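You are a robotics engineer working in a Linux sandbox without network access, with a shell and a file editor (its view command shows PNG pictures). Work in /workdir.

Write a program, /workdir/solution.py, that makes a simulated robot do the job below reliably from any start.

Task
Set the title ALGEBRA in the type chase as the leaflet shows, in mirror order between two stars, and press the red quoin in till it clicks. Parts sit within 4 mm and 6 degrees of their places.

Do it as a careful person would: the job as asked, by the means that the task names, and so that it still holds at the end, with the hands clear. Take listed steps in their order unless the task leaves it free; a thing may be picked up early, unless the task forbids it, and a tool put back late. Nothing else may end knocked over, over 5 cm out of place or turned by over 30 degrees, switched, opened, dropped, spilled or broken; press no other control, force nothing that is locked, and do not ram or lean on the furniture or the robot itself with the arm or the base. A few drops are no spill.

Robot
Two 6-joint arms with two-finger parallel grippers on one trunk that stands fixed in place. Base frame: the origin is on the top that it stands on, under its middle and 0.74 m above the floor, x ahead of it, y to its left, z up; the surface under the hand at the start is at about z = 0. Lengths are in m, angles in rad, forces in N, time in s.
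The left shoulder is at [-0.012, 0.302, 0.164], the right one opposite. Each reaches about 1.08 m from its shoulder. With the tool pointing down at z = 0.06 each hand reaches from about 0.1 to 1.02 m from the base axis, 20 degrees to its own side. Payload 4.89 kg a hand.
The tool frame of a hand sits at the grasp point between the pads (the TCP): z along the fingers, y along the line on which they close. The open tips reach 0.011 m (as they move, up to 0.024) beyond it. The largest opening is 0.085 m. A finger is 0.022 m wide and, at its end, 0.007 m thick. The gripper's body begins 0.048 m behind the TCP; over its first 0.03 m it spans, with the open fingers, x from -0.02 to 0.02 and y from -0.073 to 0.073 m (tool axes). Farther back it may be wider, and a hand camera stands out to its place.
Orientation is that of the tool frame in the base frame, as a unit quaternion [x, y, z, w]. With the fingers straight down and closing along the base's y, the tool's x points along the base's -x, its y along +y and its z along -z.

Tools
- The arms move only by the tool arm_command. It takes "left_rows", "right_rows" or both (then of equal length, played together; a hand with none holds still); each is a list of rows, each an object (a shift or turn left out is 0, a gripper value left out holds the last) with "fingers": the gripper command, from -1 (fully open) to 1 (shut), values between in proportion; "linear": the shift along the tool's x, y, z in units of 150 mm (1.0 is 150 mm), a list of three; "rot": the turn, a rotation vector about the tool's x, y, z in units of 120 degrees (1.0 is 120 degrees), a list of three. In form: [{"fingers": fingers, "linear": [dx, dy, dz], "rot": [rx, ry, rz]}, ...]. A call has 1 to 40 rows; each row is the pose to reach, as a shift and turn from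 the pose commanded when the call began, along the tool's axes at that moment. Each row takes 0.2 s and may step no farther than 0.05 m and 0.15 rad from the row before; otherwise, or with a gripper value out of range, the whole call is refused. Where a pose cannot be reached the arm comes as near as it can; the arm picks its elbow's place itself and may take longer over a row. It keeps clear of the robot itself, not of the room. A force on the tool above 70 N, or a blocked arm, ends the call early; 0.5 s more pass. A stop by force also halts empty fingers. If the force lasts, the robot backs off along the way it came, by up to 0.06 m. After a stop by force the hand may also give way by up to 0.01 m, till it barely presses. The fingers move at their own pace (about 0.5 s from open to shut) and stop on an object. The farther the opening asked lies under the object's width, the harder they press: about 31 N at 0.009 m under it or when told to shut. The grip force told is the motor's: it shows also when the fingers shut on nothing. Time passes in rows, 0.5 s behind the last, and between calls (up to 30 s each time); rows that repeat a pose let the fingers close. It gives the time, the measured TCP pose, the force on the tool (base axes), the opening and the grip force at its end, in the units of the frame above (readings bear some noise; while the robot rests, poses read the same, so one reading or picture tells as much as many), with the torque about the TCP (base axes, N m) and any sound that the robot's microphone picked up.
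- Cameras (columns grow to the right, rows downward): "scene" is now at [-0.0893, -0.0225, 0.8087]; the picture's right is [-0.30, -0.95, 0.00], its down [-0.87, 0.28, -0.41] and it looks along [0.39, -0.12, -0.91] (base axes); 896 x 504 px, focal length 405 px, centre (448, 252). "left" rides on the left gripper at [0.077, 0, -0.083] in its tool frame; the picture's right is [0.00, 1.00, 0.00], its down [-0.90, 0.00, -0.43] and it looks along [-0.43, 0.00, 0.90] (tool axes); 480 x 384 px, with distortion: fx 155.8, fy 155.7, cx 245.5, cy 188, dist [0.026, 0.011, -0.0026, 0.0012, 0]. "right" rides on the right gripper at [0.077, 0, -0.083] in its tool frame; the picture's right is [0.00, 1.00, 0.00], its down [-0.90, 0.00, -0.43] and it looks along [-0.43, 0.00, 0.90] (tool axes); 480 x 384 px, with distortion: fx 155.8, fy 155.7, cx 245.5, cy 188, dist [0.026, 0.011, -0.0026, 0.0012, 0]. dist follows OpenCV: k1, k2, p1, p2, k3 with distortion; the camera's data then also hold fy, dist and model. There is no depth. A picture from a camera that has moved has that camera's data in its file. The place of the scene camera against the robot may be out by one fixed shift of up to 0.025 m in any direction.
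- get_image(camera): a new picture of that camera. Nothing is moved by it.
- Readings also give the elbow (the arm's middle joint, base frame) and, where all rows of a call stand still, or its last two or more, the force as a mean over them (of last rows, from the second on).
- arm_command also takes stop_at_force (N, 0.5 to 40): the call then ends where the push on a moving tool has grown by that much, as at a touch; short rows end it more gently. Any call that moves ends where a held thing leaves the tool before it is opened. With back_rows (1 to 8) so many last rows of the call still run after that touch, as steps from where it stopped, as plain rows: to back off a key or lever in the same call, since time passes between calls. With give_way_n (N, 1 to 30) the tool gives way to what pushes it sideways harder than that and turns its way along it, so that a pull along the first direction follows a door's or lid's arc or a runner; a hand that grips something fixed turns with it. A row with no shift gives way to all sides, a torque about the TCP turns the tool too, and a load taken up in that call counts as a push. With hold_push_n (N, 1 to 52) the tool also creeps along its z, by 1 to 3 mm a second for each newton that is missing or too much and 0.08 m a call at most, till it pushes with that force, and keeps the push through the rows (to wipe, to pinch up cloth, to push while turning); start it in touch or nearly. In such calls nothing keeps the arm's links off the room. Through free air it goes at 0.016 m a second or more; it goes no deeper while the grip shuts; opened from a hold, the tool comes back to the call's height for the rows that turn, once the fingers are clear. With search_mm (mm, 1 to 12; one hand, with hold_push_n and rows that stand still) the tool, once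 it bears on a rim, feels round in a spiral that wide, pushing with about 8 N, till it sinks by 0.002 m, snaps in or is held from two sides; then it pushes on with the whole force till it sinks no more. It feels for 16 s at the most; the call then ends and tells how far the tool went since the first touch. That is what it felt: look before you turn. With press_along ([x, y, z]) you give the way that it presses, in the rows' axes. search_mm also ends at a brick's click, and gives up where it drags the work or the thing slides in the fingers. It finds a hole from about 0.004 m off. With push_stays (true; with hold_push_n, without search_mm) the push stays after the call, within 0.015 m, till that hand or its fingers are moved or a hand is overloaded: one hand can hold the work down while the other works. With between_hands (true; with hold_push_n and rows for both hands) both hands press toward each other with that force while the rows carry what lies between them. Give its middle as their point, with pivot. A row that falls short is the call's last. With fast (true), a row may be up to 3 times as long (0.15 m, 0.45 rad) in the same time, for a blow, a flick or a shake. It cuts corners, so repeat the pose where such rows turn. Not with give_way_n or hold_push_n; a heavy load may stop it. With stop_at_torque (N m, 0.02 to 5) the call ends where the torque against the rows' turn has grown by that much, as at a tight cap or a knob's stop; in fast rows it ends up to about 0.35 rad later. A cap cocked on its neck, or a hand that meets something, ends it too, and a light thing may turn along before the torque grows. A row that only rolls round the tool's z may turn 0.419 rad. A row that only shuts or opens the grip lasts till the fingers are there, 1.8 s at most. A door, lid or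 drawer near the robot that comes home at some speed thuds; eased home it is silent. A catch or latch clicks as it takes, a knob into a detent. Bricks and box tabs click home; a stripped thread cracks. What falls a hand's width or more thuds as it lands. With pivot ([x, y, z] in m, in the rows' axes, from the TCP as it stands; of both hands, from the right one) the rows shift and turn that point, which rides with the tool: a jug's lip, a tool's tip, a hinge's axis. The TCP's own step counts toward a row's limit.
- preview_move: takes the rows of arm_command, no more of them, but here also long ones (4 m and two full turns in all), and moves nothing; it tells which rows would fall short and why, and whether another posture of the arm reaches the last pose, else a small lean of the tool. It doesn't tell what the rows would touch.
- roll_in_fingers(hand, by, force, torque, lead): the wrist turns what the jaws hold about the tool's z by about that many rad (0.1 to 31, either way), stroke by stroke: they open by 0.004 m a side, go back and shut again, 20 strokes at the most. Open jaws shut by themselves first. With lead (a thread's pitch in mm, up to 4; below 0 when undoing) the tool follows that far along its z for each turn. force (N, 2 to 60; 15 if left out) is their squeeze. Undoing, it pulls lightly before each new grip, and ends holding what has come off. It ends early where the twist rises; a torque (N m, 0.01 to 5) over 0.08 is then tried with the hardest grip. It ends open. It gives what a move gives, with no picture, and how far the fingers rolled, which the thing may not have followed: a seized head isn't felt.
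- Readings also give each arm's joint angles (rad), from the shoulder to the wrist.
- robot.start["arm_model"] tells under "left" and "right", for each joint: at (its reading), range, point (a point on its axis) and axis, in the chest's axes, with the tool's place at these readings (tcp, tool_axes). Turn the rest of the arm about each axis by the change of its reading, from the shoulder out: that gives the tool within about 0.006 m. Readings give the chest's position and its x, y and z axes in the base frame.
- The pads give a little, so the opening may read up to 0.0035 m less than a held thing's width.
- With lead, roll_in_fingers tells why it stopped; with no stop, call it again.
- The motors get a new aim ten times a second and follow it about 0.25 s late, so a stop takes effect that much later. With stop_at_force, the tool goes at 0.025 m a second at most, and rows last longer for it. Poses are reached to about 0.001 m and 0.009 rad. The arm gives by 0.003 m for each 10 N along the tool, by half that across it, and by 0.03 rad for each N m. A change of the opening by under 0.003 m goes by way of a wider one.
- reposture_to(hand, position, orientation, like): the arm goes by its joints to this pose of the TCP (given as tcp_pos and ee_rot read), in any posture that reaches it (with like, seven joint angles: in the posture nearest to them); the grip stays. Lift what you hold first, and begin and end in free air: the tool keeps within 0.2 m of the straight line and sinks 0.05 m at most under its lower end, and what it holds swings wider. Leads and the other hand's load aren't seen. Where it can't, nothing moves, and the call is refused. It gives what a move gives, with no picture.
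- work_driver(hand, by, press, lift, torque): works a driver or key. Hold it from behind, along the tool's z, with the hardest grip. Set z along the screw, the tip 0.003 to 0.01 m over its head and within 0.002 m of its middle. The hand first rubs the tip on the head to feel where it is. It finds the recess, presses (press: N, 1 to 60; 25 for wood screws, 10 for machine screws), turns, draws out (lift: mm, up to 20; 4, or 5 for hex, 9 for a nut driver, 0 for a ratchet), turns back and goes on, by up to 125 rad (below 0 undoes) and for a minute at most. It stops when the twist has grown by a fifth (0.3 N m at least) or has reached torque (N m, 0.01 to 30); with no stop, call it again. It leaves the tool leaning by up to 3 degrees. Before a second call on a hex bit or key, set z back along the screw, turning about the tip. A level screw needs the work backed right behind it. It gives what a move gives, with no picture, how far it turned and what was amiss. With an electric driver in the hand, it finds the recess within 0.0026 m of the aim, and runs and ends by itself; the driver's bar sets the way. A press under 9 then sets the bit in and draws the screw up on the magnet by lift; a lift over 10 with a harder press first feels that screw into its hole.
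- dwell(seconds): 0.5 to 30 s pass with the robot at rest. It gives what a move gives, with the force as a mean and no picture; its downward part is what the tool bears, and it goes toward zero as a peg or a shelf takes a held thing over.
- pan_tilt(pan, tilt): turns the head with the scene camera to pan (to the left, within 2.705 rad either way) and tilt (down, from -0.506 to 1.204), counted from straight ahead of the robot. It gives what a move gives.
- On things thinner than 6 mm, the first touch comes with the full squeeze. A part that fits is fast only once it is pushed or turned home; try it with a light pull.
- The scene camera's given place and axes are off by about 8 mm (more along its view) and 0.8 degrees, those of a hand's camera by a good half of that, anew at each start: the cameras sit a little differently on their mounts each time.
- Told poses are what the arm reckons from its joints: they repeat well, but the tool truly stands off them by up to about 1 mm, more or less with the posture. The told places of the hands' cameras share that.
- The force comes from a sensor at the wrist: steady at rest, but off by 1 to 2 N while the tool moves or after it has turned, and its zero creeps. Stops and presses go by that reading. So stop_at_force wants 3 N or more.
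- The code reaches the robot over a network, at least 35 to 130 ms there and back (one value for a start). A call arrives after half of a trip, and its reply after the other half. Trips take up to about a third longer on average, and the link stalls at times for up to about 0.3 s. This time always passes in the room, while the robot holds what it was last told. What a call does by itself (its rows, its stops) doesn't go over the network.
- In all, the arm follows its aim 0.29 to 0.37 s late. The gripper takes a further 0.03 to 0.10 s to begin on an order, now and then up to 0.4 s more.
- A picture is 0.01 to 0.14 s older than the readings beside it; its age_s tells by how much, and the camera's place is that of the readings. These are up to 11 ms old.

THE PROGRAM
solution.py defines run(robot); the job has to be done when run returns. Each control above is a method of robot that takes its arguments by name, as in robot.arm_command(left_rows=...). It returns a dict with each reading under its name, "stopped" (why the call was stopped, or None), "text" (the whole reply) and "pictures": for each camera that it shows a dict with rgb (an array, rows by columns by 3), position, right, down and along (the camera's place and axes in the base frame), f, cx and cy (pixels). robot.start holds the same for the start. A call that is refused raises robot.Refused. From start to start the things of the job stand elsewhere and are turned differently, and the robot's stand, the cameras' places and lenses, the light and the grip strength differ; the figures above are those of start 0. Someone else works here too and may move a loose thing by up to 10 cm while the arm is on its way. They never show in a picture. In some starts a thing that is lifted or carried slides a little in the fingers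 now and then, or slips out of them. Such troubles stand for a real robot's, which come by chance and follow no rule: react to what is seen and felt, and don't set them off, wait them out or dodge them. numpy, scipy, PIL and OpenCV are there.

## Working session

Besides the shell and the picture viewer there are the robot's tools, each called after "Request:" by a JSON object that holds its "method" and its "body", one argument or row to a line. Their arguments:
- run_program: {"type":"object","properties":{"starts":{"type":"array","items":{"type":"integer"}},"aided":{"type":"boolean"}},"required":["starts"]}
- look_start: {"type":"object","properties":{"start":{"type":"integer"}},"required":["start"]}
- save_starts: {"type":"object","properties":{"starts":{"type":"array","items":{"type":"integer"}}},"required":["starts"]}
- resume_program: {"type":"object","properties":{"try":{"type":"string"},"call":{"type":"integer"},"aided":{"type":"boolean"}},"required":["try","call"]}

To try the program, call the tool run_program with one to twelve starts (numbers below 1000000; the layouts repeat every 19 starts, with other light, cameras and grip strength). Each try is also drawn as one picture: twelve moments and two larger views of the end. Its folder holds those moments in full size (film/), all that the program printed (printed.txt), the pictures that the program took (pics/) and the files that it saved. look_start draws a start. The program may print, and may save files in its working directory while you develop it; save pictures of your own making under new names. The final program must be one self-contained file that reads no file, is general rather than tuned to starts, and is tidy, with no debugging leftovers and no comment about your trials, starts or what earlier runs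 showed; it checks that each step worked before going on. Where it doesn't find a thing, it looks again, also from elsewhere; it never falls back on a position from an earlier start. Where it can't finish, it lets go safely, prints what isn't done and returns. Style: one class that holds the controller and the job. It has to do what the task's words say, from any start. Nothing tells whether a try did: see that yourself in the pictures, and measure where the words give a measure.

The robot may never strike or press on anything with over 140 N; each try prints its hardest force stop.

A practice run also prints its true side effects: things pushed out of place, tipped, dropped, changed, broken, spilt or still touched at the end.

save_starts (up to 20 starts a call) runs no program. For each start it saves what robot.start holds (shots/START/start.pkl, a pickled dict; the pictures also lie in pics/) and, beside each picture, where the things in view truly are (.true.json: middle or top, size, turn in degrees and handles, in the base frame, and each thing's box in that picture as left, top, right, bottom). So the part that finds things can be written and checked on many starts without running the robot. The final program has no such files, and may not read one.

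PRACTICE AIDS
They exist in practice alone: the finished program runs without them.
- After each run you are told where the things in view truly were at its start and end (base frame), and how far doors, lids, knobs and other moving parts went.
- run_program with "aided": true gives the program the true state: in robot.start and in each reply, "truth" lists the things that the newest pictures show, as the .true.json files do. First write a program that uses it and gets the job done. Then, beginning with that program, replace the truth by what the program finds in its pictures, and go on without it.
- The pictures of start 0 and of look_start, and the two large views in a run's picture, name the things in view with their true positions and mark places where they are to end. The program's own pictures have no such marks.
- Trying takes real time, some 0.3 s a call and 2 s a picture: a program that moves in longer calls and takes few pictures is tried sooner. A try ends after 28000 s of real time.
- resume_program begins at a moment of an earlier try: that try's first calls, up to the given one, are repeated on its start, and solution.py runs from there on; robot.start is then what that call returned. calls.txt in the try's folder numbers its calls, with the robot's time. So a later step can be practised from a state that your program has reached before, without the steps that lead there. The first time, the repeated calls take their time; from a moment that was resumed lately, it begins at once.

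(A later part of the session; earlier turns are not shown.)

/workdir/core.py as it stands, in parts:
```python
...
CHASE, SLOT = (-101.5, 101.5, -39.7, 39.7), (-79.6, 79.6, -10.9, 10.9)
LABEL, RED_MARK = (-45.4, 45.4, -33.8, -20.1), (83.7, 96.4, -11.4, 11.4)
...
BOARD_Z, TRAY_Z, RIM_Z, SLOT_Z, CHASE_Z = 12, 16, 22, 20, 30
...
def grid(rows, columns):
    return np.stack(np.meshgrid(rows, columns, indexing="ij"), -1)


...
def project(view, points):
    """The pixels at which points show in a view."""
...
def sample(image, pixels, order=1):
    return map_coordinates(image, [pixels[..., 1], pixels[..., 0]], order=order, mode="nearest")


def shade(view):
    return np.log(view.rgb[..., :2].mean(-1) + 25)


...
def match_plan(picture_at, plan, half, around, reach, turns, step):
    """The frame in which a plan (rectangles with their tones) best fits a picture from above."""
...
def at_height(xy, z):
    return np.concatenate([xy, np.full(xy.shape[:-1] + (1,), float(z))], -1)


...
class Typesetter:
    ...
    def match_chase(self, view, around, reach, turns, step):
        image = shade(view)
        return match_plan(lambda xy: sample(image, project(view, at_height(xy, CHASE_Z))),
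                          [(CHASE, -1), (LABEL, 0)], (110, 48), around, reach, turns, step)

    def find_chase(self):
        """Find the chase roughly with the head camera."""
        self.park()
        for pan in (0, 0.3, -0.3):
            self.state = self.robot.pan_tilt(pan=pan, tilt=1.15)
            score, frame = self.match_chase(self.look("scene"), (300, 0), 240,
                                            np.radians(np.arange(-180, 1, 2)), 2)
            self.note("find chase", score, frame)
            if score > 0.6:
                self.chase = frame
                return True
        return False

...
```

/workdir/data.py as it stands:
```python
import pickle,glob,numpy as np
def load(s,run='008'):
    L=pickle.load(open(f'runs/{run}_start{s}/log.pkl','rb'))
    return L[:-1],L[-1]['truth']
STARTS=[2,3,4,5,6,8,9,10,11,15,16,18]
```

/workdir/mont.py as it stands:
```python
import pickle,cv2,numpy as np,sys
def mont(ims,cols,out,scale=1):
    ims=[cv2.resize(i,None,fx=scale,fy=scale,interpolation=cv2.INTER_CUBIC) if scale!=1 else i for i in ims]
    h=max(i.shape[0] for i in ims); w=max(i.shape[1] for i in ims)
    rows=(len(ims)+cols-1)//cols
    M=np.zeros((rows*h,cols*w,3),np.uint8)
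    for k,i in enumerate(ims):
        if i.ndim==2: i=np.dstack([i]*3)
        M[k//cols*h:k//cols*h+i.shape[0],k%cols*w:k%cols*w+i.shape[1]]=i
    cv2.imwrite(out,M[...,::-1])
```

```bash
        """Lower the load into the slot, feeling for it across where it lands on a rim."""
        for v in (0, 0.6, -0.6, 1.2, -1.2, 1.8, -1.8):
            self.lower(self.in_slot(u, v, SLOT_Z - 2), 4)
            if not self.load:
                return False
            self.note("enter", v, to_frame(self.chase, self.load_middle()) - (u, 0), self.foot(),
                      self.state[self.hand + "_ft_force"], self.state[self.hand + "_wrist_torque"])
            if self.foot() < SLOT_Z + 1.5:
                return True
            if self.foot() > CHASE_Z + 4:
                return False
            self.rise(CHASE_Z + 3 - self.foot())
        return False

    def insert(self):
        """Set the load next in the line. True once it is seen to sit there."""
        part = self.load.part
        half, last = part.size[0] / 2, part.kind == QUOIN
        u = (self.row_end + SLOT[1]) / 2 if last else self.row_end + half + 1.5
        if not self.travel(self.in_slot(u, 0, SLOT_Z + SORT_HEIGHT + 6)) or not self.load:
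            return False
        view = self.look()
        if not self.sits_in_hand(view) or not self.track_chase(view):
            return False
        self.follow([self.in_slot(u, 0, SLOT_Z + SORT_HEIGHT + 3)])
        if not self.load or not self.enter_slot(u):
            return False
        if last:
            for force in (15, 25, 40):
                if not self.clicked:
                    position, axes = self.aim[self.hand]
                    self.lower((position - 14 * UP, axes), force)
                    self.note("press", force, self.clicked, self.pose(self.hand)[0])
        else:
            u = SLOT[0] + sum(other.size[0] for other in self.seated) + half
            v = to_frame(self.chase, self.load_middle())[1]
            self.follow([self.in_slot(u - 0.3, v, self.foot() + 0.7)], step=1, stop_at_force=4)
            self.note("slid", to_frame(self.chase, self.load_middle()) - (u, 0), self.state[self.hand + "_ft_force"])
        if self.load:
            self.release()
        return self.confirm(part, u)

    def confirm(self, part, u):
        """Look whether the part sits in the slot at u, and if so count it as set."""
        for again in range(3):
            place = to_world(self.chase, (u, 0), SLOT_Z + SORT_HEIGHT)
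            view = self.look_at(place, [self.chase[2] + again * np.pi - np.pi / 2]) if again else self.look()
            if view is None or not self.track_chase(view):
                continue
            part.frame, part.base = np.r_[to_world(self.chase, (u, 0), 0)[:2], self.chase[2]], SLOT_Z
            if self.refit(part, [view]):
                found = to_frame(self.chase, part.frame)
                self.note("seated", part.kind, found - (u, 0))
                if np.linalg.norm(found - (u, 0)) < 2.5:
                    self.seated.append(part)
                    self.row_end = max(found[0], u - 0.5) + part.size[0] / 2
                    return True
        return False

    def set_next(self, kind):
        """Find a part of this kind, stand it up or move it where need be, and set it."""
        searches = 0
        for _ in range(16):
            if self.load:
                self.put_down()
                continue
            parts = sorted((part for part in self.loose if part.kind in (kind, None)),
                           key=lambda part: (not part.upright, part.kind is None))
            if not parts:
                self.survey(self.overview((0, 30, -30)[searches % 3]))
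                searches += 1
                continue
            part = parts[0]
            if not part.upright:
                self.stand_up(part)
                continue
            if kind == STAR and not part.faced and not self.find_nick(part):
                self.move_aside(part)
                continue
            # The fingers keep clear of the neighbour on the left; the camera looks along the chase.
            shift = 0 if kind == QUOIN else (FINGER_WIDTH - part.size[0]) / 2 + 1
            turns = (2, 0) if self.row_end < -10 else (0, 2)
            grip = self.choose_grip(part, [(turn, 0, shift, spare) for spare in (7, 4) for turn in turns])
            if grip is None:
                self.move_aside(part)
            elif self.pick(part, grip) and self.insert():
                return True
        return False

    def prepare(self):
        self.use("right")
        for hand in SIDE:
            for attempt in range(3):
                if (attempt or self.chase is None) and not self.find_chase():
                    return False
                self.use(hand)
                if self.calibrate():
                    break
            else:
                return False
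        for shift in (0, 30):
            views = self.overview(shift)
            if self.find_board(views):
                self.survey(views)
                return True
        return False

    def run(self):
        if self.prepare():
            for kind in LINE:
                if not self.set_next(kind):
                    break
        if self.load:
            self.put_down()
        self.park()
        if len(self.seated) < len(LINE):
            print("Not done: still to be set:", " ".join(LINE[len(self.seated):]))
        elif not self.clicked:
            print("Not done: the quoin is in, but no click was heard.")
        else:
            print("Done: the line is set and the quoin has clicked.")


def run(robot):
    Typesetter(robot).run()
E
cat > dev.py <<'E'


# ---- dev hooks
import time, traceback
np.set_printoptions(suppress=True, precision=2, linewidth=220)
class Counted:
    def __init__(s, r): s.r=r; s.n=0; s.pics=0; s.start=r.start; s.Refused=r.Refused; s.truth=None
    def __getattr__(s, name):
        f=getattr(s.r,name)
        def g(**k):
            s.n+=1; s.pics+=name=='get_image'; out=f(**k)
            if out.get('truth'): s.truth=out['truth']
            return out
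        return g
def note(self,*w):
    f=lambda x: f"{x:.2f}" if isinstance(x,(float,np.floating)) else str(x).replace('\n',' ')[:420]
    LOG.write(f"[{self.robot.n} t{self.state['t']:.0f}] "+' '.join(map(f,w))+'\n'); LOG.flush()
Typesetter.note=note
def run(robot):
    global LOG
    LOG=open('notes.txt','w'); c=Counted(robot); t=Typesetter(c); t0=time.process_time()
    try: t.run()
    except Exception: print(traceback.format_exc()[-900:])
    print('calls',c.n,'pics',c.pics,'t',round(t.state['t']),'cpu',round(time.process_time()-t0))
E
cat > mk.sh <<'E'
cat core.py dev.py > solution.py
E
sh mk.sh; python3 -c "import solution"; wc -l core.py
```

```text
1083 core.py
```

Request:
{"method": "run_program", "body": {
  "starts": [12]
}}

```text
start 12: the program ran to its end; ended at 16 s after 9 calls; force stops 0; side effects: none; picture: runs/010_start12/film.png
truly, at the start (base frame, m): star ornament middle [0.273, -0.028, 0.024], turned 169.0 degrees; brass a letter middle [0.423, -0.015, 0.024], turned 176.0 degrees; brass r letter middle [0.235, -0.112, 0.024], turned 179.0 degrees; brass b letter middle [0.222, -0.067, 0.024], turned 63.0 degrees; brass e letter middle [0.442, -0.277, 0.024], turned -10.0 degrees; brass g letter middle [0.425, 0.257, 0.024], turned 148.0 degrees; brass l letter middle [0.464, -0.18, 0.024], turned 69.0 degrees; brass a letter middle [0.405, 0.038, 0.024], turned -129.0 degrees; star ornament middle [0.318, 0.222, 0.028], turned 94.0 degrees; quoin middle [0.297, -0.261, 0.033], turned 165.0 degrees; leaflet middle [0.644, -0.103, 0.133], turned -88.0 degrees; brass f letter middle [0.313, 0.093, 0.028], turned -90.0 degrees; brass p letter middle [0.381, -0.247, 0.028], turned -92.0 degrees; cream work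 board middle [0.357, -0.077, 0.011], turned -90.0 degrees; type chase middle [0.337, -0.077, 0.021], turned -90.0 degrees
truly, at the end (base frame, m): star ornament middle [0.273, -0.028, 0.024], turned 169.0 degrees; brass a letter middle [0.423, -0.015, 0.024], turned 176.0 degrees; brass r letter middle [0.235, -0.112, 0.024], turned 179.0 degrees; brass b letter middle [0.222, -0.067, 0.024], turned 63.0 degrees; brass e letter middle [0.442, -0.277, 0.024], turned -10.0 degrees; brass g letter middle [0.425, 0.257, 0.024], turned 148.0 degrees; brass l letter middle [0.464, -0.18, 0.024], turned 69.0 degrees; brass a letter middle [0.405, 0.038, 0.024], turned -129.0 degrees; star ornament middle [0.318, 0.222, 0.028], turned 94.0 degrees; quoin middle [0.297, -0.261, 0.033], turned 165.0 degrees; brass p letter middle [0.381, -0.247, 0.028], turned -92.0 degrees; yellow duster middle [0.513, -0.743, 0.024], its own corners [[0.42, -0.715, 0.007], [0.454, -0.765, 0.006], [0.565, -0.822, 0.006], [0.52, -0.642, 0.016]], 25% lying open
Not done: still to be set: * A R B E G L A * Q
calls 9 pics 3 t 16 cpu 6
```

```bash
cd /workdir && cat runs/010_start12/notes.txt; ls runs/010_start12/pics; cat runs/010_start12/calls.txt | cut -c1-200
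```

```text
[4 t6] find chase 0.51 [366.   -78.    -1.57]
[6 t10] find chase 0.50 [366.   -82.    -1.57]
[8 t13] find chase 0.50 [366.   -84.    -1.57]
000_left.json
000_left.png
000_right.json
000_right.png
000_scene.json
000_scene.png
005_scene.json
005_scene.png
007_scene.json
007_scene.png
009_scene.json
009_scene.png
1 3.3 s arm_command
2 4.8 s arm_command
3 6.0 s pan_tilt
4 6.0 s get_image
5 9.8 s pan_tilt
6 9.9 s get_image
7 13.2 s pan_tilt
8 13.3 s get_image
9 16.0 s arm_command
```

```bash
cd /workdir && cat > t19.py <<'E'
from data import *
from mont import *
from core import *
np.set_printoptions(suppress=True,precision=2,linewidth=200)
cal=pickle.load(open('cal.pkl','rb'))
def mk(picture):
    rgb=picture["rgb"].astype(np.float32); white=np.percentile(rgb,90,axis=(0,1))
    return SimpleNamespace(rgb=rgb*np.float32(200/white),position=1000*np.array(picture["position"]),axes=np.array([picture["right"],picture["down"],picture["along"]]),focal=np.array([picture["f"],picture.get("fy",picture["f"])]),centre=np.array([picture["cx"],picture["cy"]]),distortion=picture.get("dist",[0]*5),tool=None)
ims=[]
for s in STARTS:
    L,T=load(s); v=mk([l for l in L if l['tag']=='scene'][0]['pic']); ch=cal[s,'left'][6:8]*1000
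    out=[]
    for img,half in((shade(v),(110,48)),(shade(v),(124,62)),(np.log(v.rgb[...,0]+25),(124,62))):
        sc,f=match_plan(lambda xy:sample(img,project(v,at_height(xy,30))),[(CHASE,-1),(LABEL,0)],half,(300,0),240,np.radians(np.arange(-180,1,3)),2); out.append(f'{sc:.2f} {f[:2]-ch} {np.degrees(f[2]):.0f}')
    print(s,out)
    P=at_height(ch+grid(np.arange(90,-90,-1.),np.arange(160,-160,-1.)),30); ims.append(np.clip(cv2.remap(v.rgb,project(v,P).astype(np.float32),None,1),0,255).astype(np.uint8))
mont(ims,4,'v/a.png')
E
OMP_NUM_THREADS=1 python3 t19.py
```

```text
2 ['0.50 [244.52 -48.16] -93', '0.67 [-11.77   3.48] -90', '0.67 [-11.77   3.48] -90']
3 ['0.49 [ 235.99 -160.97] -93', '0.64 [-0.45  4.31] -90', '0.65 [-0.45  4.31] -90']
4 ['0.55 [ 249.93 -113.01] -93', '0.68 [10.34  9.44] -90', '0.68 [10.34 11.44] -90']
5 ['0.52 [29.29 14.03] -90', '0.69 [11.29 14.03] -90', '0.68 [11.29 14.03] -90']
6 ['0.51 [13.96 11.15] -90', '0.69 [-2.04  9.15] -90', '0.68 [-2.04 11.15] -90']
8 ['0.47 [42.11 -3.95] -90', '0.58 [24.11 -5.95] -90', '0.59 [24.11 -5.95] -90']
9 ['0.52 [ 7.06 23.98] -90', '0.72 [-8.94 19.98] -90', '0.71 [-8.94 23.98] -90']
10 ['0.57 [-22.92  -7.67] -90', '0.74 [-22.92  -7.67] -90', '0.73 [-22.92  -7.67] -90']
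11 ['0.49 [15.67 15.86] -90', '0.65 [-2.33 15.86] -90', '0.65 [-2.33 15.86] -90']
15 ['0.50 [27.44 16.7 ] -90', '0.69 [11.44 16.7 ] -90', '0.70 [11.44 16.7 ] -90']
16 ['0.56 [26.11 25.51] -90', '0.73 [12.11 25.51] -90', '0.73 [12.11 25.51] -90']
18 ['0.58 [-17.72 -13.  ] -90', '0.75 [-17.72 -15.  ] -90', '0.75 [-17.72 -13.  ] -90']
```

View /workdir/v/a.png

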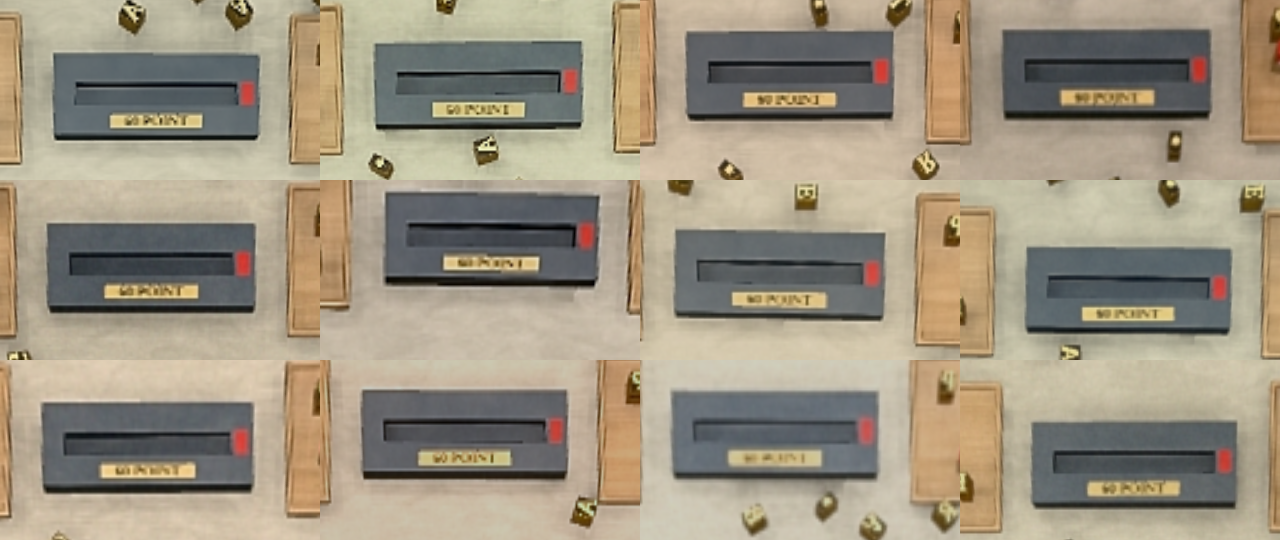

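```bash
cd /workdir && sed -i 's/for img,half in(.*/for img,half in((v.rgb[...,0],(124,62)),):/' t19.py && OMP_NUM_THREADS=1 python3 t19.py && python3 - <<'E'
s=open('core.py').read()
s=s.replace("""        image = shade(view)
        return match_plan(lambda xy: sample(image, project(view, at_height(xy, CHASE_Z))),
                          [(CHASE, -1), (LABEL, 0)], (110, 48), around, reach, turns, step)""","""        return match_plan(lambda xy: sample(view.rgb[..., 0], project(view, at_height(xy, CHASE_Z))),
                          [(CHASE, -1), (LABEL, 0)], (124, 62), around, reach, turns, step)""")
s=s.replace("np.radians(np.arange(-180, 1, 2)), 2)","np.radians(np.arange(-180, 1, 3)), 2)")
open('core.py','w').write(s)
E
sh mk.sh
```

```text
2 ['0.75 [-9.77  3.48] -90']
3 ['0.72 [1.55 0.31] -90']
4 ['0.71 [10.34 11.44] -90']
5 ['0.69 [13.29 14.03] -90']
6 ['0.71 [-2.04 11.15] -90']
8 ['0.63 [30.53 -6.59] -87']
9 ['0.74 [-8.94 23.98] -90']
10 ['0.76 [-22.92  -7.67] -90']
11 ['0.69 [-0.33 15.86] -90']
15 ['0.74 [11.44 16.7 ] -90']
16 ['0.75 [12.11 25.51] -90']
18 ['0.77 [-17.72 -13.  ] -90']
```

Request:
{"method": "run_program", "body": {
  "starts": [12]
}}

```text
start 12: the program ran to its end; ended at 480 s after 306 calls; force stops 0; side effects: none; picture: runs/011_start12/film.png
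truly, at the start (base frame, m): star ornament middle [0.273, -0.028, 0.024], turned 169.0 degrees; brass a letter middle [0.423, -0.015, 0.024], turned 176.0 degrees; brass r letter middle [0.235, -0.112, 0.024], turned 179.0 degrees; brass b letter middle [0.222, -0.067, 0.024], turned 63.0 degrees; brass e letter middle [0.442, -0.277, 0.024], turned -10.0 degrees; brass g letter middle [0.425, 0.257, 0.024], turned 148.0 degrees; brass l letter middle [0.464, -0.18, 0.024], turned 69.0 degrees; brass a letter middle [0.405, 0.038, 0.024], turned -129.0 degrees; star ornament middle [0.318, 0.222, 0.028], turned 94.0 degrees; quoin middle [0.297, -0.261, 0.033], turned 165.0 degrees; leaflet middle [0.644, -0.103, 0.133], turned -88.0 degrees; brass f letter middle [0.313, 0.093, 0.028], turned -90.0 degrees; brass p letter middle [0.381, -0.247, 0.028], turned -92.0 degrees; cream work board middle [0.357, -0.077, 0.011], turned -90.0 degrees; type chase middle [0.337, -0.077, 0.021], turned -90.0 degrees
truly, at the end (base frame, m): star ornament middle [0.337, -0.003, 0.032], turned -89.0 degrees; brass a letter middle [0.337, -0.019, 0.032], turned -89.0 degrees; brass r letter middle [0.337, -0.036, 0.032], turned -89.0 degrees; brass b letter middle [0.337, -0.053, 0.032], turned -89.0 degrees; brass e letter middle [0.337, -0.069, 0.032], turned -90.0 degrees; brass g letter middle [0.337, -0.086, 0.032], turned -90.0 degrees; brass l letter middle [0.337, -0.103, 0.032], turned -90.0 degrees; brass a letter middle [0.337, -0.119, 0.032], turned -90.0 degrees; star ornament middle [0.337, -0.136, 0.032], turned -90.0 degrees; quoin middle [0.337, -0.15, 0.037], turned -90.0 degrees; brass p letter middle [0.381, -0.247, 0.028], turned -92.0 degrees; yellow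 duster middle [0.513, -0.743, 0.024], its own corners [[0.42, -0.715, 0.007], [0.454, -0.765, 0.006], [0.565, -0.822, 0.006], [0.52, -0.642, 0.016]], 25% lying open
Done: the line is set and the quoin has clicked.
calls 306 pics 82 t 480 cpu 27
```

```bash
cd /workdir; wc -l core.py dev.py; cat mk.sh; cat dev.py; ls runs | tail -20
```

```text
 1082 core.py
   24 dev.py
 1106 total
cat core.py dev.py > solution.py


# ---- dev hooks
import time, traceback
np.set_printoptions(suppress=True, precision=2, linewidth=220)
class Counted:
    def __init__(s, r): s.r=r; s.n=0; s.pics=0; s.start=r.start; s.Refused=r.Refused; s.truth=None
    def __getattr__(s, name):
        f=getattr(s.r,name)
        def g(**k):
            s.n+=1; s.pics+=name=='get_image'; out=f(**k)
            if out.get('truth'): s.truth=out['truth']
            return out
        return g
def note(self,*w):
    f=lambda x: f"{x:.2f}" if isinstance(x,(float,np.floating)) else str(x).replace('\n',' ')[:420]
    LOG.write(f"[{self.robot.n} t{self.state['t']:.0f}] "+' '.join(map(f,w))+'\n'); LOG.flush()
Typesetter.note=note
def run(robot):
    global LOG
    LOG=open('notes.txt','w'); c=Counted(robot); t=Typesetter(c); t0=time.process_time()
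    try: t.run()
    except Exception: print(traceback.format_exc()[-900:])
    print('calls',c.n,'pics',c.pics,'t',round(t.state['t']),'cpu',round(time.process_time()-t0))
003_start4
004_start13
005_start12
006_start12
007_start4
008_start10
008_start11
008_start15
008_start16
008_start18
008_start2
008_start3
008_start4
008_start5
008_start6
008_start8
008_start9
009_start1
010_start12
011_start12
```

```bash
cd /workdir; sed -n 1,420p core.py
```

```text
"""Set ALGEBRA between two stars in the type chase and press the quoin home.

Lengths are in mm and angles in rad. A pose is (position, rotation matrix) and a frame is
(x, y, angle). In the frames of the board and the chase, u runs to the robot's right and v away
from it. A part is a box on a level surface; an upright sort has x along its width and y towards
the top of its letter, and a lying one whose face has been found has x out of that face.
"""
from itertools import product
from types import SimpleNamespace

import cv2
import numpy as np
from scipy.ndimage import map_coordinates
from scipy.optimize import least_squares
from scipy.spatial.transform import Rotation

STAR, QUOIN = "*", "Q"
LINE = "*ARBEGLA*Q"  # from the robot's left to its right, as on the leaflet
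SPARES = "FP"
BODY, SORT_HEIGHT, QUOIN_HEIGHT, QUOIN_HEAD = 21.1, 23.0, 34.0, 16.0
WIDTH = {STAR: 12.4, "A": 18.0, "R": 17.0, "B": 16.4, "E": 15.5, "G": 19.2, "L": 14.3,
         "F": 14.0, "P": 15.0, QUOIN: 13.9}
FALLEN_SIZES = [(23, BODY, 13), (23, BODY, 16), (23, BODY, 19), (23, 13, BODY), (23, 17, BODY),
                (BODY, 13, 23), (BODY, 17, 23)]
# The mirrored letters as they show on the faces: outlines and holes in tenths of a mm.
GLYPHS = {
    STAR: ["0,53 10,24 37,37 24,10 53,0 24,-10 37,-37 10,-24 0,-53 -10,-24 -37,-37 -24,-10 -53,0 "
           "-24,10 -37,37 -10,24"],
    "A": ["-18,85 -64,-58 -79,-73 -79,-85 -14,-85 -12,-74 -24,-62 -14,-31 34,-31 46,-62 32,-72 "
          "33,-85 79,-85 79,-73 66,-62 18,85", "10,40 29,-10 -8,-10"],
    "R": ["73,85 -8,85 -32,77 -46,65 -52,48 -52,23 -30,-15 -56,-62 -73,-73 -73,-84 -26,-84 12,-17 "
          "22,-19 22,-62 6,-72 6,-84 73,-84 73,-74 58,-63 58,64 73,74",
          "22,66 22,5 -4,7 -16,30 -12,55 4,66"],
    "B": ["70,85 -22,85 -44,76 -59,58 -60,34 -46,8 -64,-8 -72,-32 -68,-54 -48,-79 -20,-86 71,-86 "
          "71,-74 54,-63 54,63 70,74", "14,-6 14,-66 -16,-64 -28,-50 -26,-18 -12,-6",
          "13,66 13,14 -8,18 -18,34 -16,56 -2,66"],
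    "E": ["-57,85 -57,39 -43,41 -34,65 10,65 10,14 -14,12 -26,28 -37,28 -37,-26 -26,-26 -16,-10 "
          "10,-10 10,-66 -42,-64 -52,-35 -67,-35 -63,-85 67,-85 67,-74 50,-62 50,62 67,74 67,85"],
    "G": ["-64,76 -64,34 -51,34 -40,61 4,66 20,60 36,38 40,-14 28,-50 14,-62 -26,-65 -28,-26 "
          "-11,-17 -11,-6 -85,-6 -85,-16 -70,-30 -68,-72 -38,-84 16,-86 40,-78 64,-62 84,-26 86,8 "
          "80,36 62,62 40,78 8,86 -26,84"],
    "L": ["-7,85 -7,74 10,63 10,-66 -37,-64 -49,-32 -64,-32 -60,-85 63,-85 63,-75 46,-61 46,62 "
          "63,74 63,85"],
    "F": ["-61,85 -61,38 -47,40 -38,65 6,65 6,8 -14,6 -26,24 -37,24 -37,-33 -25,-33 -13,-16 6,-16 "
          "6,-62 -15,-74 -15,-85 62,-85 62,-74 45,-61 45,62 62,74 62,85"],
    "P": ["64,85 -15,85 -48,73 -63,48 -64,22 -58,4 -34,-17 8,-22 8,-64 -14,-72 -14,-84 63,-84 "
          "63,-74 47,-61 47,63 64,74", "8,66 8,-1 -15,3 -24,29 -20,55 -4,66"],
}

# Rectangles (u from, u to, v from, v to) of the chase and the board, and heights over the table.
CHASE, SLOT = (-101.5, 101.5, -39.7, 39.7), (-79.6, 79.6, -10.9, 10.9)
LABEL, RED_MARK = (-45.4, 45.4, -33.8, -20.1), (83.7, 96.4, -11.4, 11.4)
BOARD, TRAYS = (-340, 340, -150, 150), [(-315, -135, -82, 62), (135, 315, -82, 62)]
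LEAFLET, WORK_AREA = (-330, 330, 163, 400), (-450, 450, -200, 158)
BOARD_Z, TRAY_Z, RIM_Z, SLOT_Z, CHASE_Z = 12, 16, 22, 20, 30
CLEAR_Z = 62  # nothing on the board reaches this high

SIDE = {"left": 1, "right": -1}
TIP, FINGER_WIDTH, WRIST, ARM_OFFSET = 24, 22, 242, 133
OPEN, SHUT = 35, 0
DOWN = np.diag([-1.0, 1.0, -1.0])
UP = np.array([0.0, 0.0, 1.0])
LEVEL = np.eye(3)[:2]
FRONT = np.array([0.0, 0.0])

FACE_STEP, FACE_HALF, FACE_TURNS = 0.8, 16, np.arange(30) * np.pi / 15
CORNERS = np.array(list(product((-1, 1), repeat=3)))
EDGES = np.array([(i, j) for i in range(8) for j in range(i) if CORNERS[i] @ CORNERS[j] == 1])
NORMALS = np.vstack([np.eye(3), -np.eye(3)])
EDGE_FACES = (CORNERS[EDGES].mean(1) @ NORMALS.T > 0.9).astype(int)


def wrap(angle, period=2 * np.pi):
    return (angle + period / 2) % period - period / 2


def rotation(vector):
    return Rotation.from_rotvec(vector).as_matrix()


def yawed(angle):
    return rotation([0, 0, angle])


def pitched(angle):
    return rotation([0, angle, 0])


def heading(angle):
    return np.array([np.cos(angle), np.sin(angle), 0.0])


def grid(rows, columns):
    return np.stack(np.meshgrid(rows, columns, indexing="ij"), -1)


def to_world(frame, uv, z):
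    xy = np.asarray(uv) @ yawed(frame[2])[:2, :2].T + frame[:2]
    return np.concatenate([xy, np.full(xy.shape[:-1] + (1,), float(z))], -1)


def to_frame(frame, points):
    return (points[..., :2] - frame[:2]) @ yawed(frame[2])[:2, :2]


def inside(uv, rectangle, margin=0):
    u0, u1, v0, v1 = rectangle
    u, v = uv[..., 0], uv[..., 1]
    return (u > u0 - margin) & (u < u1 + margin) & (v > v0 - margin) & (v < v1 + margin)


def blur(image, sigma):
    return cv2.GaussianBlur(image, (0, 0), sigma)


def project(view, points):
    """The pixels at which points show in a view."""
    q = (points - view.position) @ view.axes.T
    x, y = np.moveaxis(q[..., :2] / np.maximum(q[..., 2:], 1e-3), -1, 0)
    k1, k2, p1, p2, k3 = view.distortion
    r = np.minimum(x * x + y * y, 5)
    gain = 1 + r * (k1 + r * (k2 + r * k3))
    bent = [x * gain + 2 * p1 * x * y + p2 * (r + 2 * x * x),
            y * gain + 2 * p2 * x * y + p1 * (r + 2 * y * y)]
    return np.stack(bent, -1) * view.focal + view.centre


def sample(image, pixels, order=1):
    return map_coordinates(image, [pixels[..., 1], pixels[..., 0]], order=order, mode="nearest")


def shade(view):
    return np.log(view.rgb[..., :2].mean(-1) + 25)


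def remounted(view, mount):
    """The view with its camera shifted and turned on its mount."""
    return SimpleNamespace(**{**vars(view), "position": view.position + mount[:3] @ view.axes,
                              "axes": rotation(mount[3:]).T @ view.axes})


def visible(view, points):
    """Which points lie in the picture and are not hidden by the camera's own fingers."""
    pixels = project(view, points)
    seen = ((pixels > 3) & (pixels < 2 * view.centre - 12)).all(-1)
    seen &= (points - view.position) @ view.axes[2] > 0
    if view.tool is None:
        return seen
    tcp, axes = view.tool
    eye, rays = (view.position - tcp) @ axes, (points - view.position) @ axes
    share = (eye[0] - FINGER_WIDTH / 2 - 2) / np.maximum(-rays[..., 0], 1e-6)
    y, z = np.moveaxis(eye[1:] + share[..., None] * rays[..., 1:], -1, 0)
    between = (abs(y) < view.gap / 2 - 3) & (z > -20)
    return seen & ((share > 1) | (z > view.reach + 3) | between)


def without_shading(values, basis, noise=0.0):
    values = values - basis @ (basis.T @ values)
    return values / np.sqrt(values @ values + len(values) * noise ** 2)


def face_model(kind):
    """Turned templates of a face for searching, and a fine one for fitting."""
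    image = np.zeros((401, 401), np.float32)
    outlines = [np.array([p.split(",") for p in line.split()], np.int32) for line in GLYPHS[kind]]
    cv2.fillPoly(image, [outline + 200 for outline in outlines], 1)
    half = (WIDTH[kind] / 2 - 0.8, BODY / 2 - 1.0)
    steps = np.arange(-FACE_HALF, FACE_HALF + 1) * FACE_STEP
    xy = np.array([grid(steps, steps).reshape(-1, 2) @ yawed(a)[:2, :2] for a in FACE_TURNS])
    masks = (abs(xy) < half).all(-1).astype(np.float32)
    turned = sample(blur(image, 7), 10 * xy + 200)
    turned = masks * (turned - (turned * masks).sum(1, keepdims=True) / masks.sum(1, keepdims=True))
    turned /= np.linalg.norm(turned, axis=1, keepdims=True)
    xy = grid(*[np.arange(-18, 19) * 0.6] * 2).reshape(-1, 2)
    xy = xy[(abs(xy) < half).all(-1)]
    powers = [xy[:, 0] ** i * xy[:, 1] ** j for i in range(3) for j in range(3 - i)]
    basis = np.linalg.qr(np.array(powers).T)[0]
    fine = without_shading(sample(blur(image, 5.5), 10 * xy + 200), basis)
    return SimpleNamespace(turned=turned.T, masks=masks.T, xy=xy, basis=basis, fine=fine)


def box_scores(view, image, boxes):
    """How well boxes (x, y, yaw, three sizes, base) enclose what is bright in the image."""
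    cos, sin, half = np.cos(boxes[:, 2:3]), np.sin(boxes[:, 2:3]), boxes[:, 3:6] / 2
    middle = np.c_[boxes[:, :2], boxes[:, 6] + half[:, 2]]
    x, y, z = np.moveaxis(CORNERS * half[:, None], -1, 0)
    corners = project(view, middle[:, None] + np.stack([cos * x - sin * y, sin * x + cos * y, z], -1))
    x, y, z = np.hsplit(view.position - middle, 3)
    facing = np.c_[cos * x + sin * y, cos * y - sin * x, z] @ NORMALS.T > np.tile(half, 2)
    faces_seen = facing @ EDGE_FACES.T
    start, end = corners[:, EDGES[:, 0]], corners[:, EDGES[:, 1]]
    length = np.linalg.norm(end - start, axis=-1) + 1e-6
    out = (end - start)[..., ::-1] * [1, -1] / length[..., None]
    out *= np.sign((out * (start - corners.mean(1, keepdims=True))).sum(-1, keepdims=True))
    on = start[:, :, None] + (end - start)[:, :, None] * np.linspace(0.1, 0.9, 5)[:, None]
    step = sample(image, on - out[:, :, None]) - sample(image, on + out[:, :, None])
    step = np.tanh(step / 0.08).mean(-1)
    gain = length * np.where(faces_seen == 1, step, 0.5 * abs(step) * (faces_seen == 2))
    return gain.sum(1) / (length * (faces_seen == 1)).sum(1).mean()


def fit_box(views, xy, shapes, reach, red=False):
    """The brass or red box near xy, of one of the shapes (three sizes, base): (score, box)."""
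    images = []
    for view in views:
        r, g, b = np.moveaxis(blur(view.rgb, 0.7), -1, 0)
        images.append((r - g) / (r + g + 60) if red else (1.5 * g - 0.5 * r - b) / (g + b + 100))

    def scores(boxes):
        return np.mean([box_scores(v, image, boxes) for v, image in zip(views, images)], 0)

    shifts = np.arange(-reach, reach + 0.1, 2.0)
    boxes = np.array([(xy[0] + x, xy[1] + y, turn * np.pi / 12, *shape)
                      for x, y, turn, shape in product(shifts, shifts, range(12), shapes)])
    random = np.random.default_rng(0)
    for spread in (1, 0.5, 0.25, 0.12):
        boxes = np.repeat(boxes[np.argsort(-scores(boxes))[:12]], 40, 0)
        boxes[1:, :3] += random.normal(size=(len(boxes) - 1, 3)) * [1, 1, 0.12] * spread
    final = scores(boxes)
    return final.max(), boxes[final.argmax()]


def match_plan(picture_at, plan, half, around, reach, turns, step):
    """The frame in which a plan (rectangles with their tones) best fits a picture from above."""
    uv = grid(np.arange(-half[0], half[0] + 1, step), np.arange(-half[1], half[1] + 1, step))
    drawing = np.zeros(uv.shape[:2], np.float32)
    for rectangle, tone in plan:
        drawing[inside(uv, rectangle)] = tone
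    uv = grid(*[np.arange(-h - reach, h + reach + 1, step) for h in half])
    best = (-1, None)
    for turn in turns:
        frame = np.r_[around[:2], turn]
        picture = picture_at(to_world(frame, uv, 0)[..., :2]).astype(np.float32)
        _, score, _, (j, i) = cv2.minMaxLoc(cv2.matchTemplate(picture, drawing, cv2.TM_CCOEFF_NORMED))
        if score > best[0]:
            best = (score, np.r_[to_world(frame, np.array([i, j]) * step - reach, 0)[:2], turn])
    return best


def at_height(xy, z):
    return np.concatenate([xy, np.full(xy.shape[:-1] + (1,), float(z))], -1)


def chase_edges(view, frame, reach):
    """Rays to the edges of the chase's top, label and red mark, with the u or v they should hit."""
    r, g, _ = np.moveaxis(np.log(blur(view.rgb, 0.5) + 40), -1, 0)
    eye, offsets, rows = to_frame(frame, view.position), np.arange(-reach, reach + 0.01, 0.1), []
    for shape, (rectangle, image) in enumerate(((CHASE, -r - g), (LABEL, r + g), (RED_MARK, 2 * (r - g)))):
        for side, place in enumerate(rectangle):
            axis, out = side // 2, side % 2 * 2 - 1
            if rectangle is CHASE and out * (eye[axis] - place) > 0:
                continue
            low, high = rectangle[2 - 2 * axis:4 - 2 * axis]
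            uv = grid(np.linspace(low + 2, high - 2, max(5, int((high - low) / 4))), place + out * offsets)
            points = to_world(frame, uv if axis else uv[..., ::-1], CHASE_Z)
            profile = sample(image, project(view, points), order=3)
            drop = profile[:, :-8] - profile[:, 8:]
            best = drop.argmax(1)
            good = (best > 0) & (best < drop.shape[1] - 1) & (drop.max(1) > 0.16)
            for i in np.flatnonzero(good & visible(view, points).all(1)):
                ray = view.axes @ (points[i, best[i] + 4] - view.position)
                rows.append([*ray, axis, place, out, shape])
    return np.array(rows).reshape(-1, 7)


def edge_errors(view, edges, frame, swell):
    """How far the edges miss the chase in this frame; blur swells each shape a little."""
    rays = edges[:, :3] @ view.axes
    uv = to_frame(frame, view.position + rays * (CHASE_Z - view.position[2]) / rays[:, 2:])
    across = np.where(edges[:, 3] > 0, uv[:, 1], uv[:, 0])
    return across - edges[:, 4] - edges[:, 5] * swell[edges[:, 6].astype(int)]


def hand_spheres(gap):
    """The hand as spheres (x, y, z, radius) in its tool frame."""
    fingers = [(x, side * (gap / 2 + y), z, 2) for x, y, z, side in
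               product(np.linspace(-11, 11, 5), (-2, 2.5, 7), (TIP, 12, 0, -12), (-1, 1))]
    knuckles = [(x, side * (gap / 2 + y), z, 12) for x, (y, z), side in
                product((-8, 8), ((8, -26), (16, -42)), (-1, 1))]
    palm = [(0, y, -68, 22) for y in (-52, -26, 0, 26, 52)]
    wrist = [(0, 0, -120, 45), (0, 0, -170, 45), (0, 0, -WRIST, 65)]
    return np.array(fingers + knuckles + palm + wrist + [(77, 0, -83, 20), (50, 0, -95, 18)])


def make_part(kind, frame, size, base, upright):
    return SimpleNamespace(kind=kind, frame=np.array(frame, float), size=np.array(size, float),
                           base=base, upright=upright, faced=False)


def middle_of(part):
    return np.r_[part.frame[:2], part.base + part.size[2] / 2]


def top_of(part):
    return np.r_[part.frame[:2], part.base + part.size[2]]


class Typesetter:
    def __init__(self, robot):
        self.robot, self.state = robot, robot.start
        chest = 1000 * np.array(robot.start["chest position"])
        self.base = {hand: (chest + 1000 * np.array(robot.start["arm_model"][hand]["point"][0]))[:2]
                     for hand in SIDE}
        self.aim = {hand: self.pose(hand) for hand in SIDE}
        self.hand = "left"  # the hand at work; the other one is parked
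        self.mount = {hand: np.zeros(6) for hand in SIDE}
        self.white = {}
        self.faces = {kind: face_model(kind) for kind in GLYPHS}
        self.chase = self.board = self.load = None
        self.loose, self.seated = [], []
        self.row_end = SLOT[0]
        self.clicked = False

    def note(self, *words):
        pass

    # ---- Moving

    def pose(self, hand):
        return (1000 * np.array(self.state[hand + "_tcp_pos"]),
                Rotation.from_quat(self.state[hand + "_ee_rot"]).as_matrix())

    def gap(self):
        return 1000 * self.state[self.hand + "_finger_gap"]

    def wrist_offset(self, hand, pose):
        return (pose[0] - WRIST * pose[1][:, 2])[:2] - self.base[hand]

    def lean_and_yaw(self, hand, pose):
        """The tool's lean (a rotation vector), its yaw, and how far that twists the wrist."""
        shaft = -pose[1][:, 2]
        lean = np.cross(UP, shaft) / np.sinc(np.arccos(min(shaft[2], 1)) / np.pi)
        level = rotation(-lean) @ pose[1] @ DOWN
        x, y = self.wrist_offset(hand, pose)
        arm = np.arctan2(y, x) + SIDE[hand] * np.arcsin(min(1, ARM_OFFSET / np.hypot(x, y)))
        twist = wrap(np.arctan2(level[1, 0], level[0, 0]) - arm)
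        return lean, arm + twist, twist

    def between(self, start, end, step, turn):
        """Poses after start up to end; the yaw goes the way round that the wrist can follow."""
        a, b = (np.r_[p[0], np.hstack(self.lean_and_yaw(self.hand, p)[:2])] for p in (start, end))
        count = max(np.linalg.norm((b - a)[:3]) / step, np.linalg.norm((b - a)[3:]) / turn)
        return [(x[:3], rotation(x[3:6]) @ yawed(x[6]) @ DOWN)
                for x in np.linspace(a, b, int(count) + 2)[1:]]

    def rows(self, poses):
        position, axes = self.aim[self.hand]
        return [{"linear": list((p - position) @ axes / 150),
                 "rot": list(Rotation.from_matrix(axes.T @ r).as_rotvec() / np.radians(120))}
                for p, r in poses]

    def command(self, rows, **options):
        self.state = self.robot.arm_command(**{self.hand + "_rows": rows}, **options)
        self.clicked |= "snap" in self.state["text"]
        if self.load and (self.gap() < self.load.width - 4 or "left the tool" in self.state["text"]):
            self.note("lost", self.load.part.kind, self.pose(self.hand)[0], self.gap())
            self.load = None

    def follow(self, way, gap=None, step=45, **options):
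        """Move through the poses. False if the hand was stopped or fell short."""
        poses = [self.aim[self.hand]]
        for goal in way:
            poses += self.between(poses[-1], goal, step, 0.12)
        poses = poses[1:] + poses[-1:] * 2
        while poses:
            rows = self.rows(poses[:40])
            far = [i for i, row in enumerate(rows) if np.linalg.norm(row["rot"]) > 1.35]
            rows = rows[:far[0]] if far else rows
            if gap is not None:
                rows[0]["fingers"] = 1 - 2 * gap / 85
            self.command(rows, **options)
            if self.state["stopped"] or "out of reach" in self.state["text"]:
                self.aim[self.hand] = self.pose(self.hand)
                self.note("stopped", self.state["stopped"] or self.state["text"])
                return False
            self.aim[self.hand], poses = poses[len(rows) - 1], poses[len(rows):]
        if np.linalg.norm(self.aim[self.hand][0] - self.pose(self.hand)[0]) > 2 and not options:
            self.note("resync", self.aim[self.hand][0] - self.pose(self.hand)[0])
            self.aim[self.hand] = self.pose(self.hand)
        return True

    def set_fingers(self, gap):
        self.command([{"fingers": 1 - 2 * gap / 85}])
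        if self.state["stopped"]:
            self.aim[self.hand] = self.pose(self.hand)

    def rise(self, by):
        position, axes = self.aim[self.hand]
        return self.follow([(position + by * UP, axes)], step=20)

    def lower(self, pose, force):
        """Move gently towards the pose till something is touched. True if nothing was."""
        return self.follow([pose], step=5, stop_at_force=force)

    def surface(self, points, margin=0):
        """The height of the table, board, trays, leaflet and chase within margin of the points."""
        z = np.zeros(points.shape[:-1])
        if self.board is not None:
            uv = to_frame(self.board, points)
            z = np.where(inside(uv, BOARD, margin), BOARD_Z, z)
            for tray in TRAYS:
                z = np.where(inside(uv, tray, margin), RIM_Z, z)
                z = np.where(inside(uv, tray, -5 - margin), TRAY_Z, z)
            slope = np.minimum(15 + 2 * (uv[..., 1] + margin - LEAFLET[2]), 275)
            z = np.where(inside(uv, LEAFLET, margin), slope, z)
        if self.chase is not None:
            uv = to_frame(self.chase, points)
            z = np.where(inside(uv, CHASE, margin), np.maximum(z, CHASE_Z), z)
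            z = np.where(inside(uv, SLOT, -margin), SLOT_Z, z)
        return z

    def skyline(self, points, margin, but=None):
        """Like surface, with the parts that stand on it."""
        z = self.surface(points, margin)
        for part in self.loose + self.seated:
            if part is not but:
                x, y = part.size[:2] / 2
                near = inside(to_frame(part.frame, points), (-x, x, -y, y), margin)
                z = np.where(near, np.maximum(z, top_of(part)[2]), z)
        return z
```

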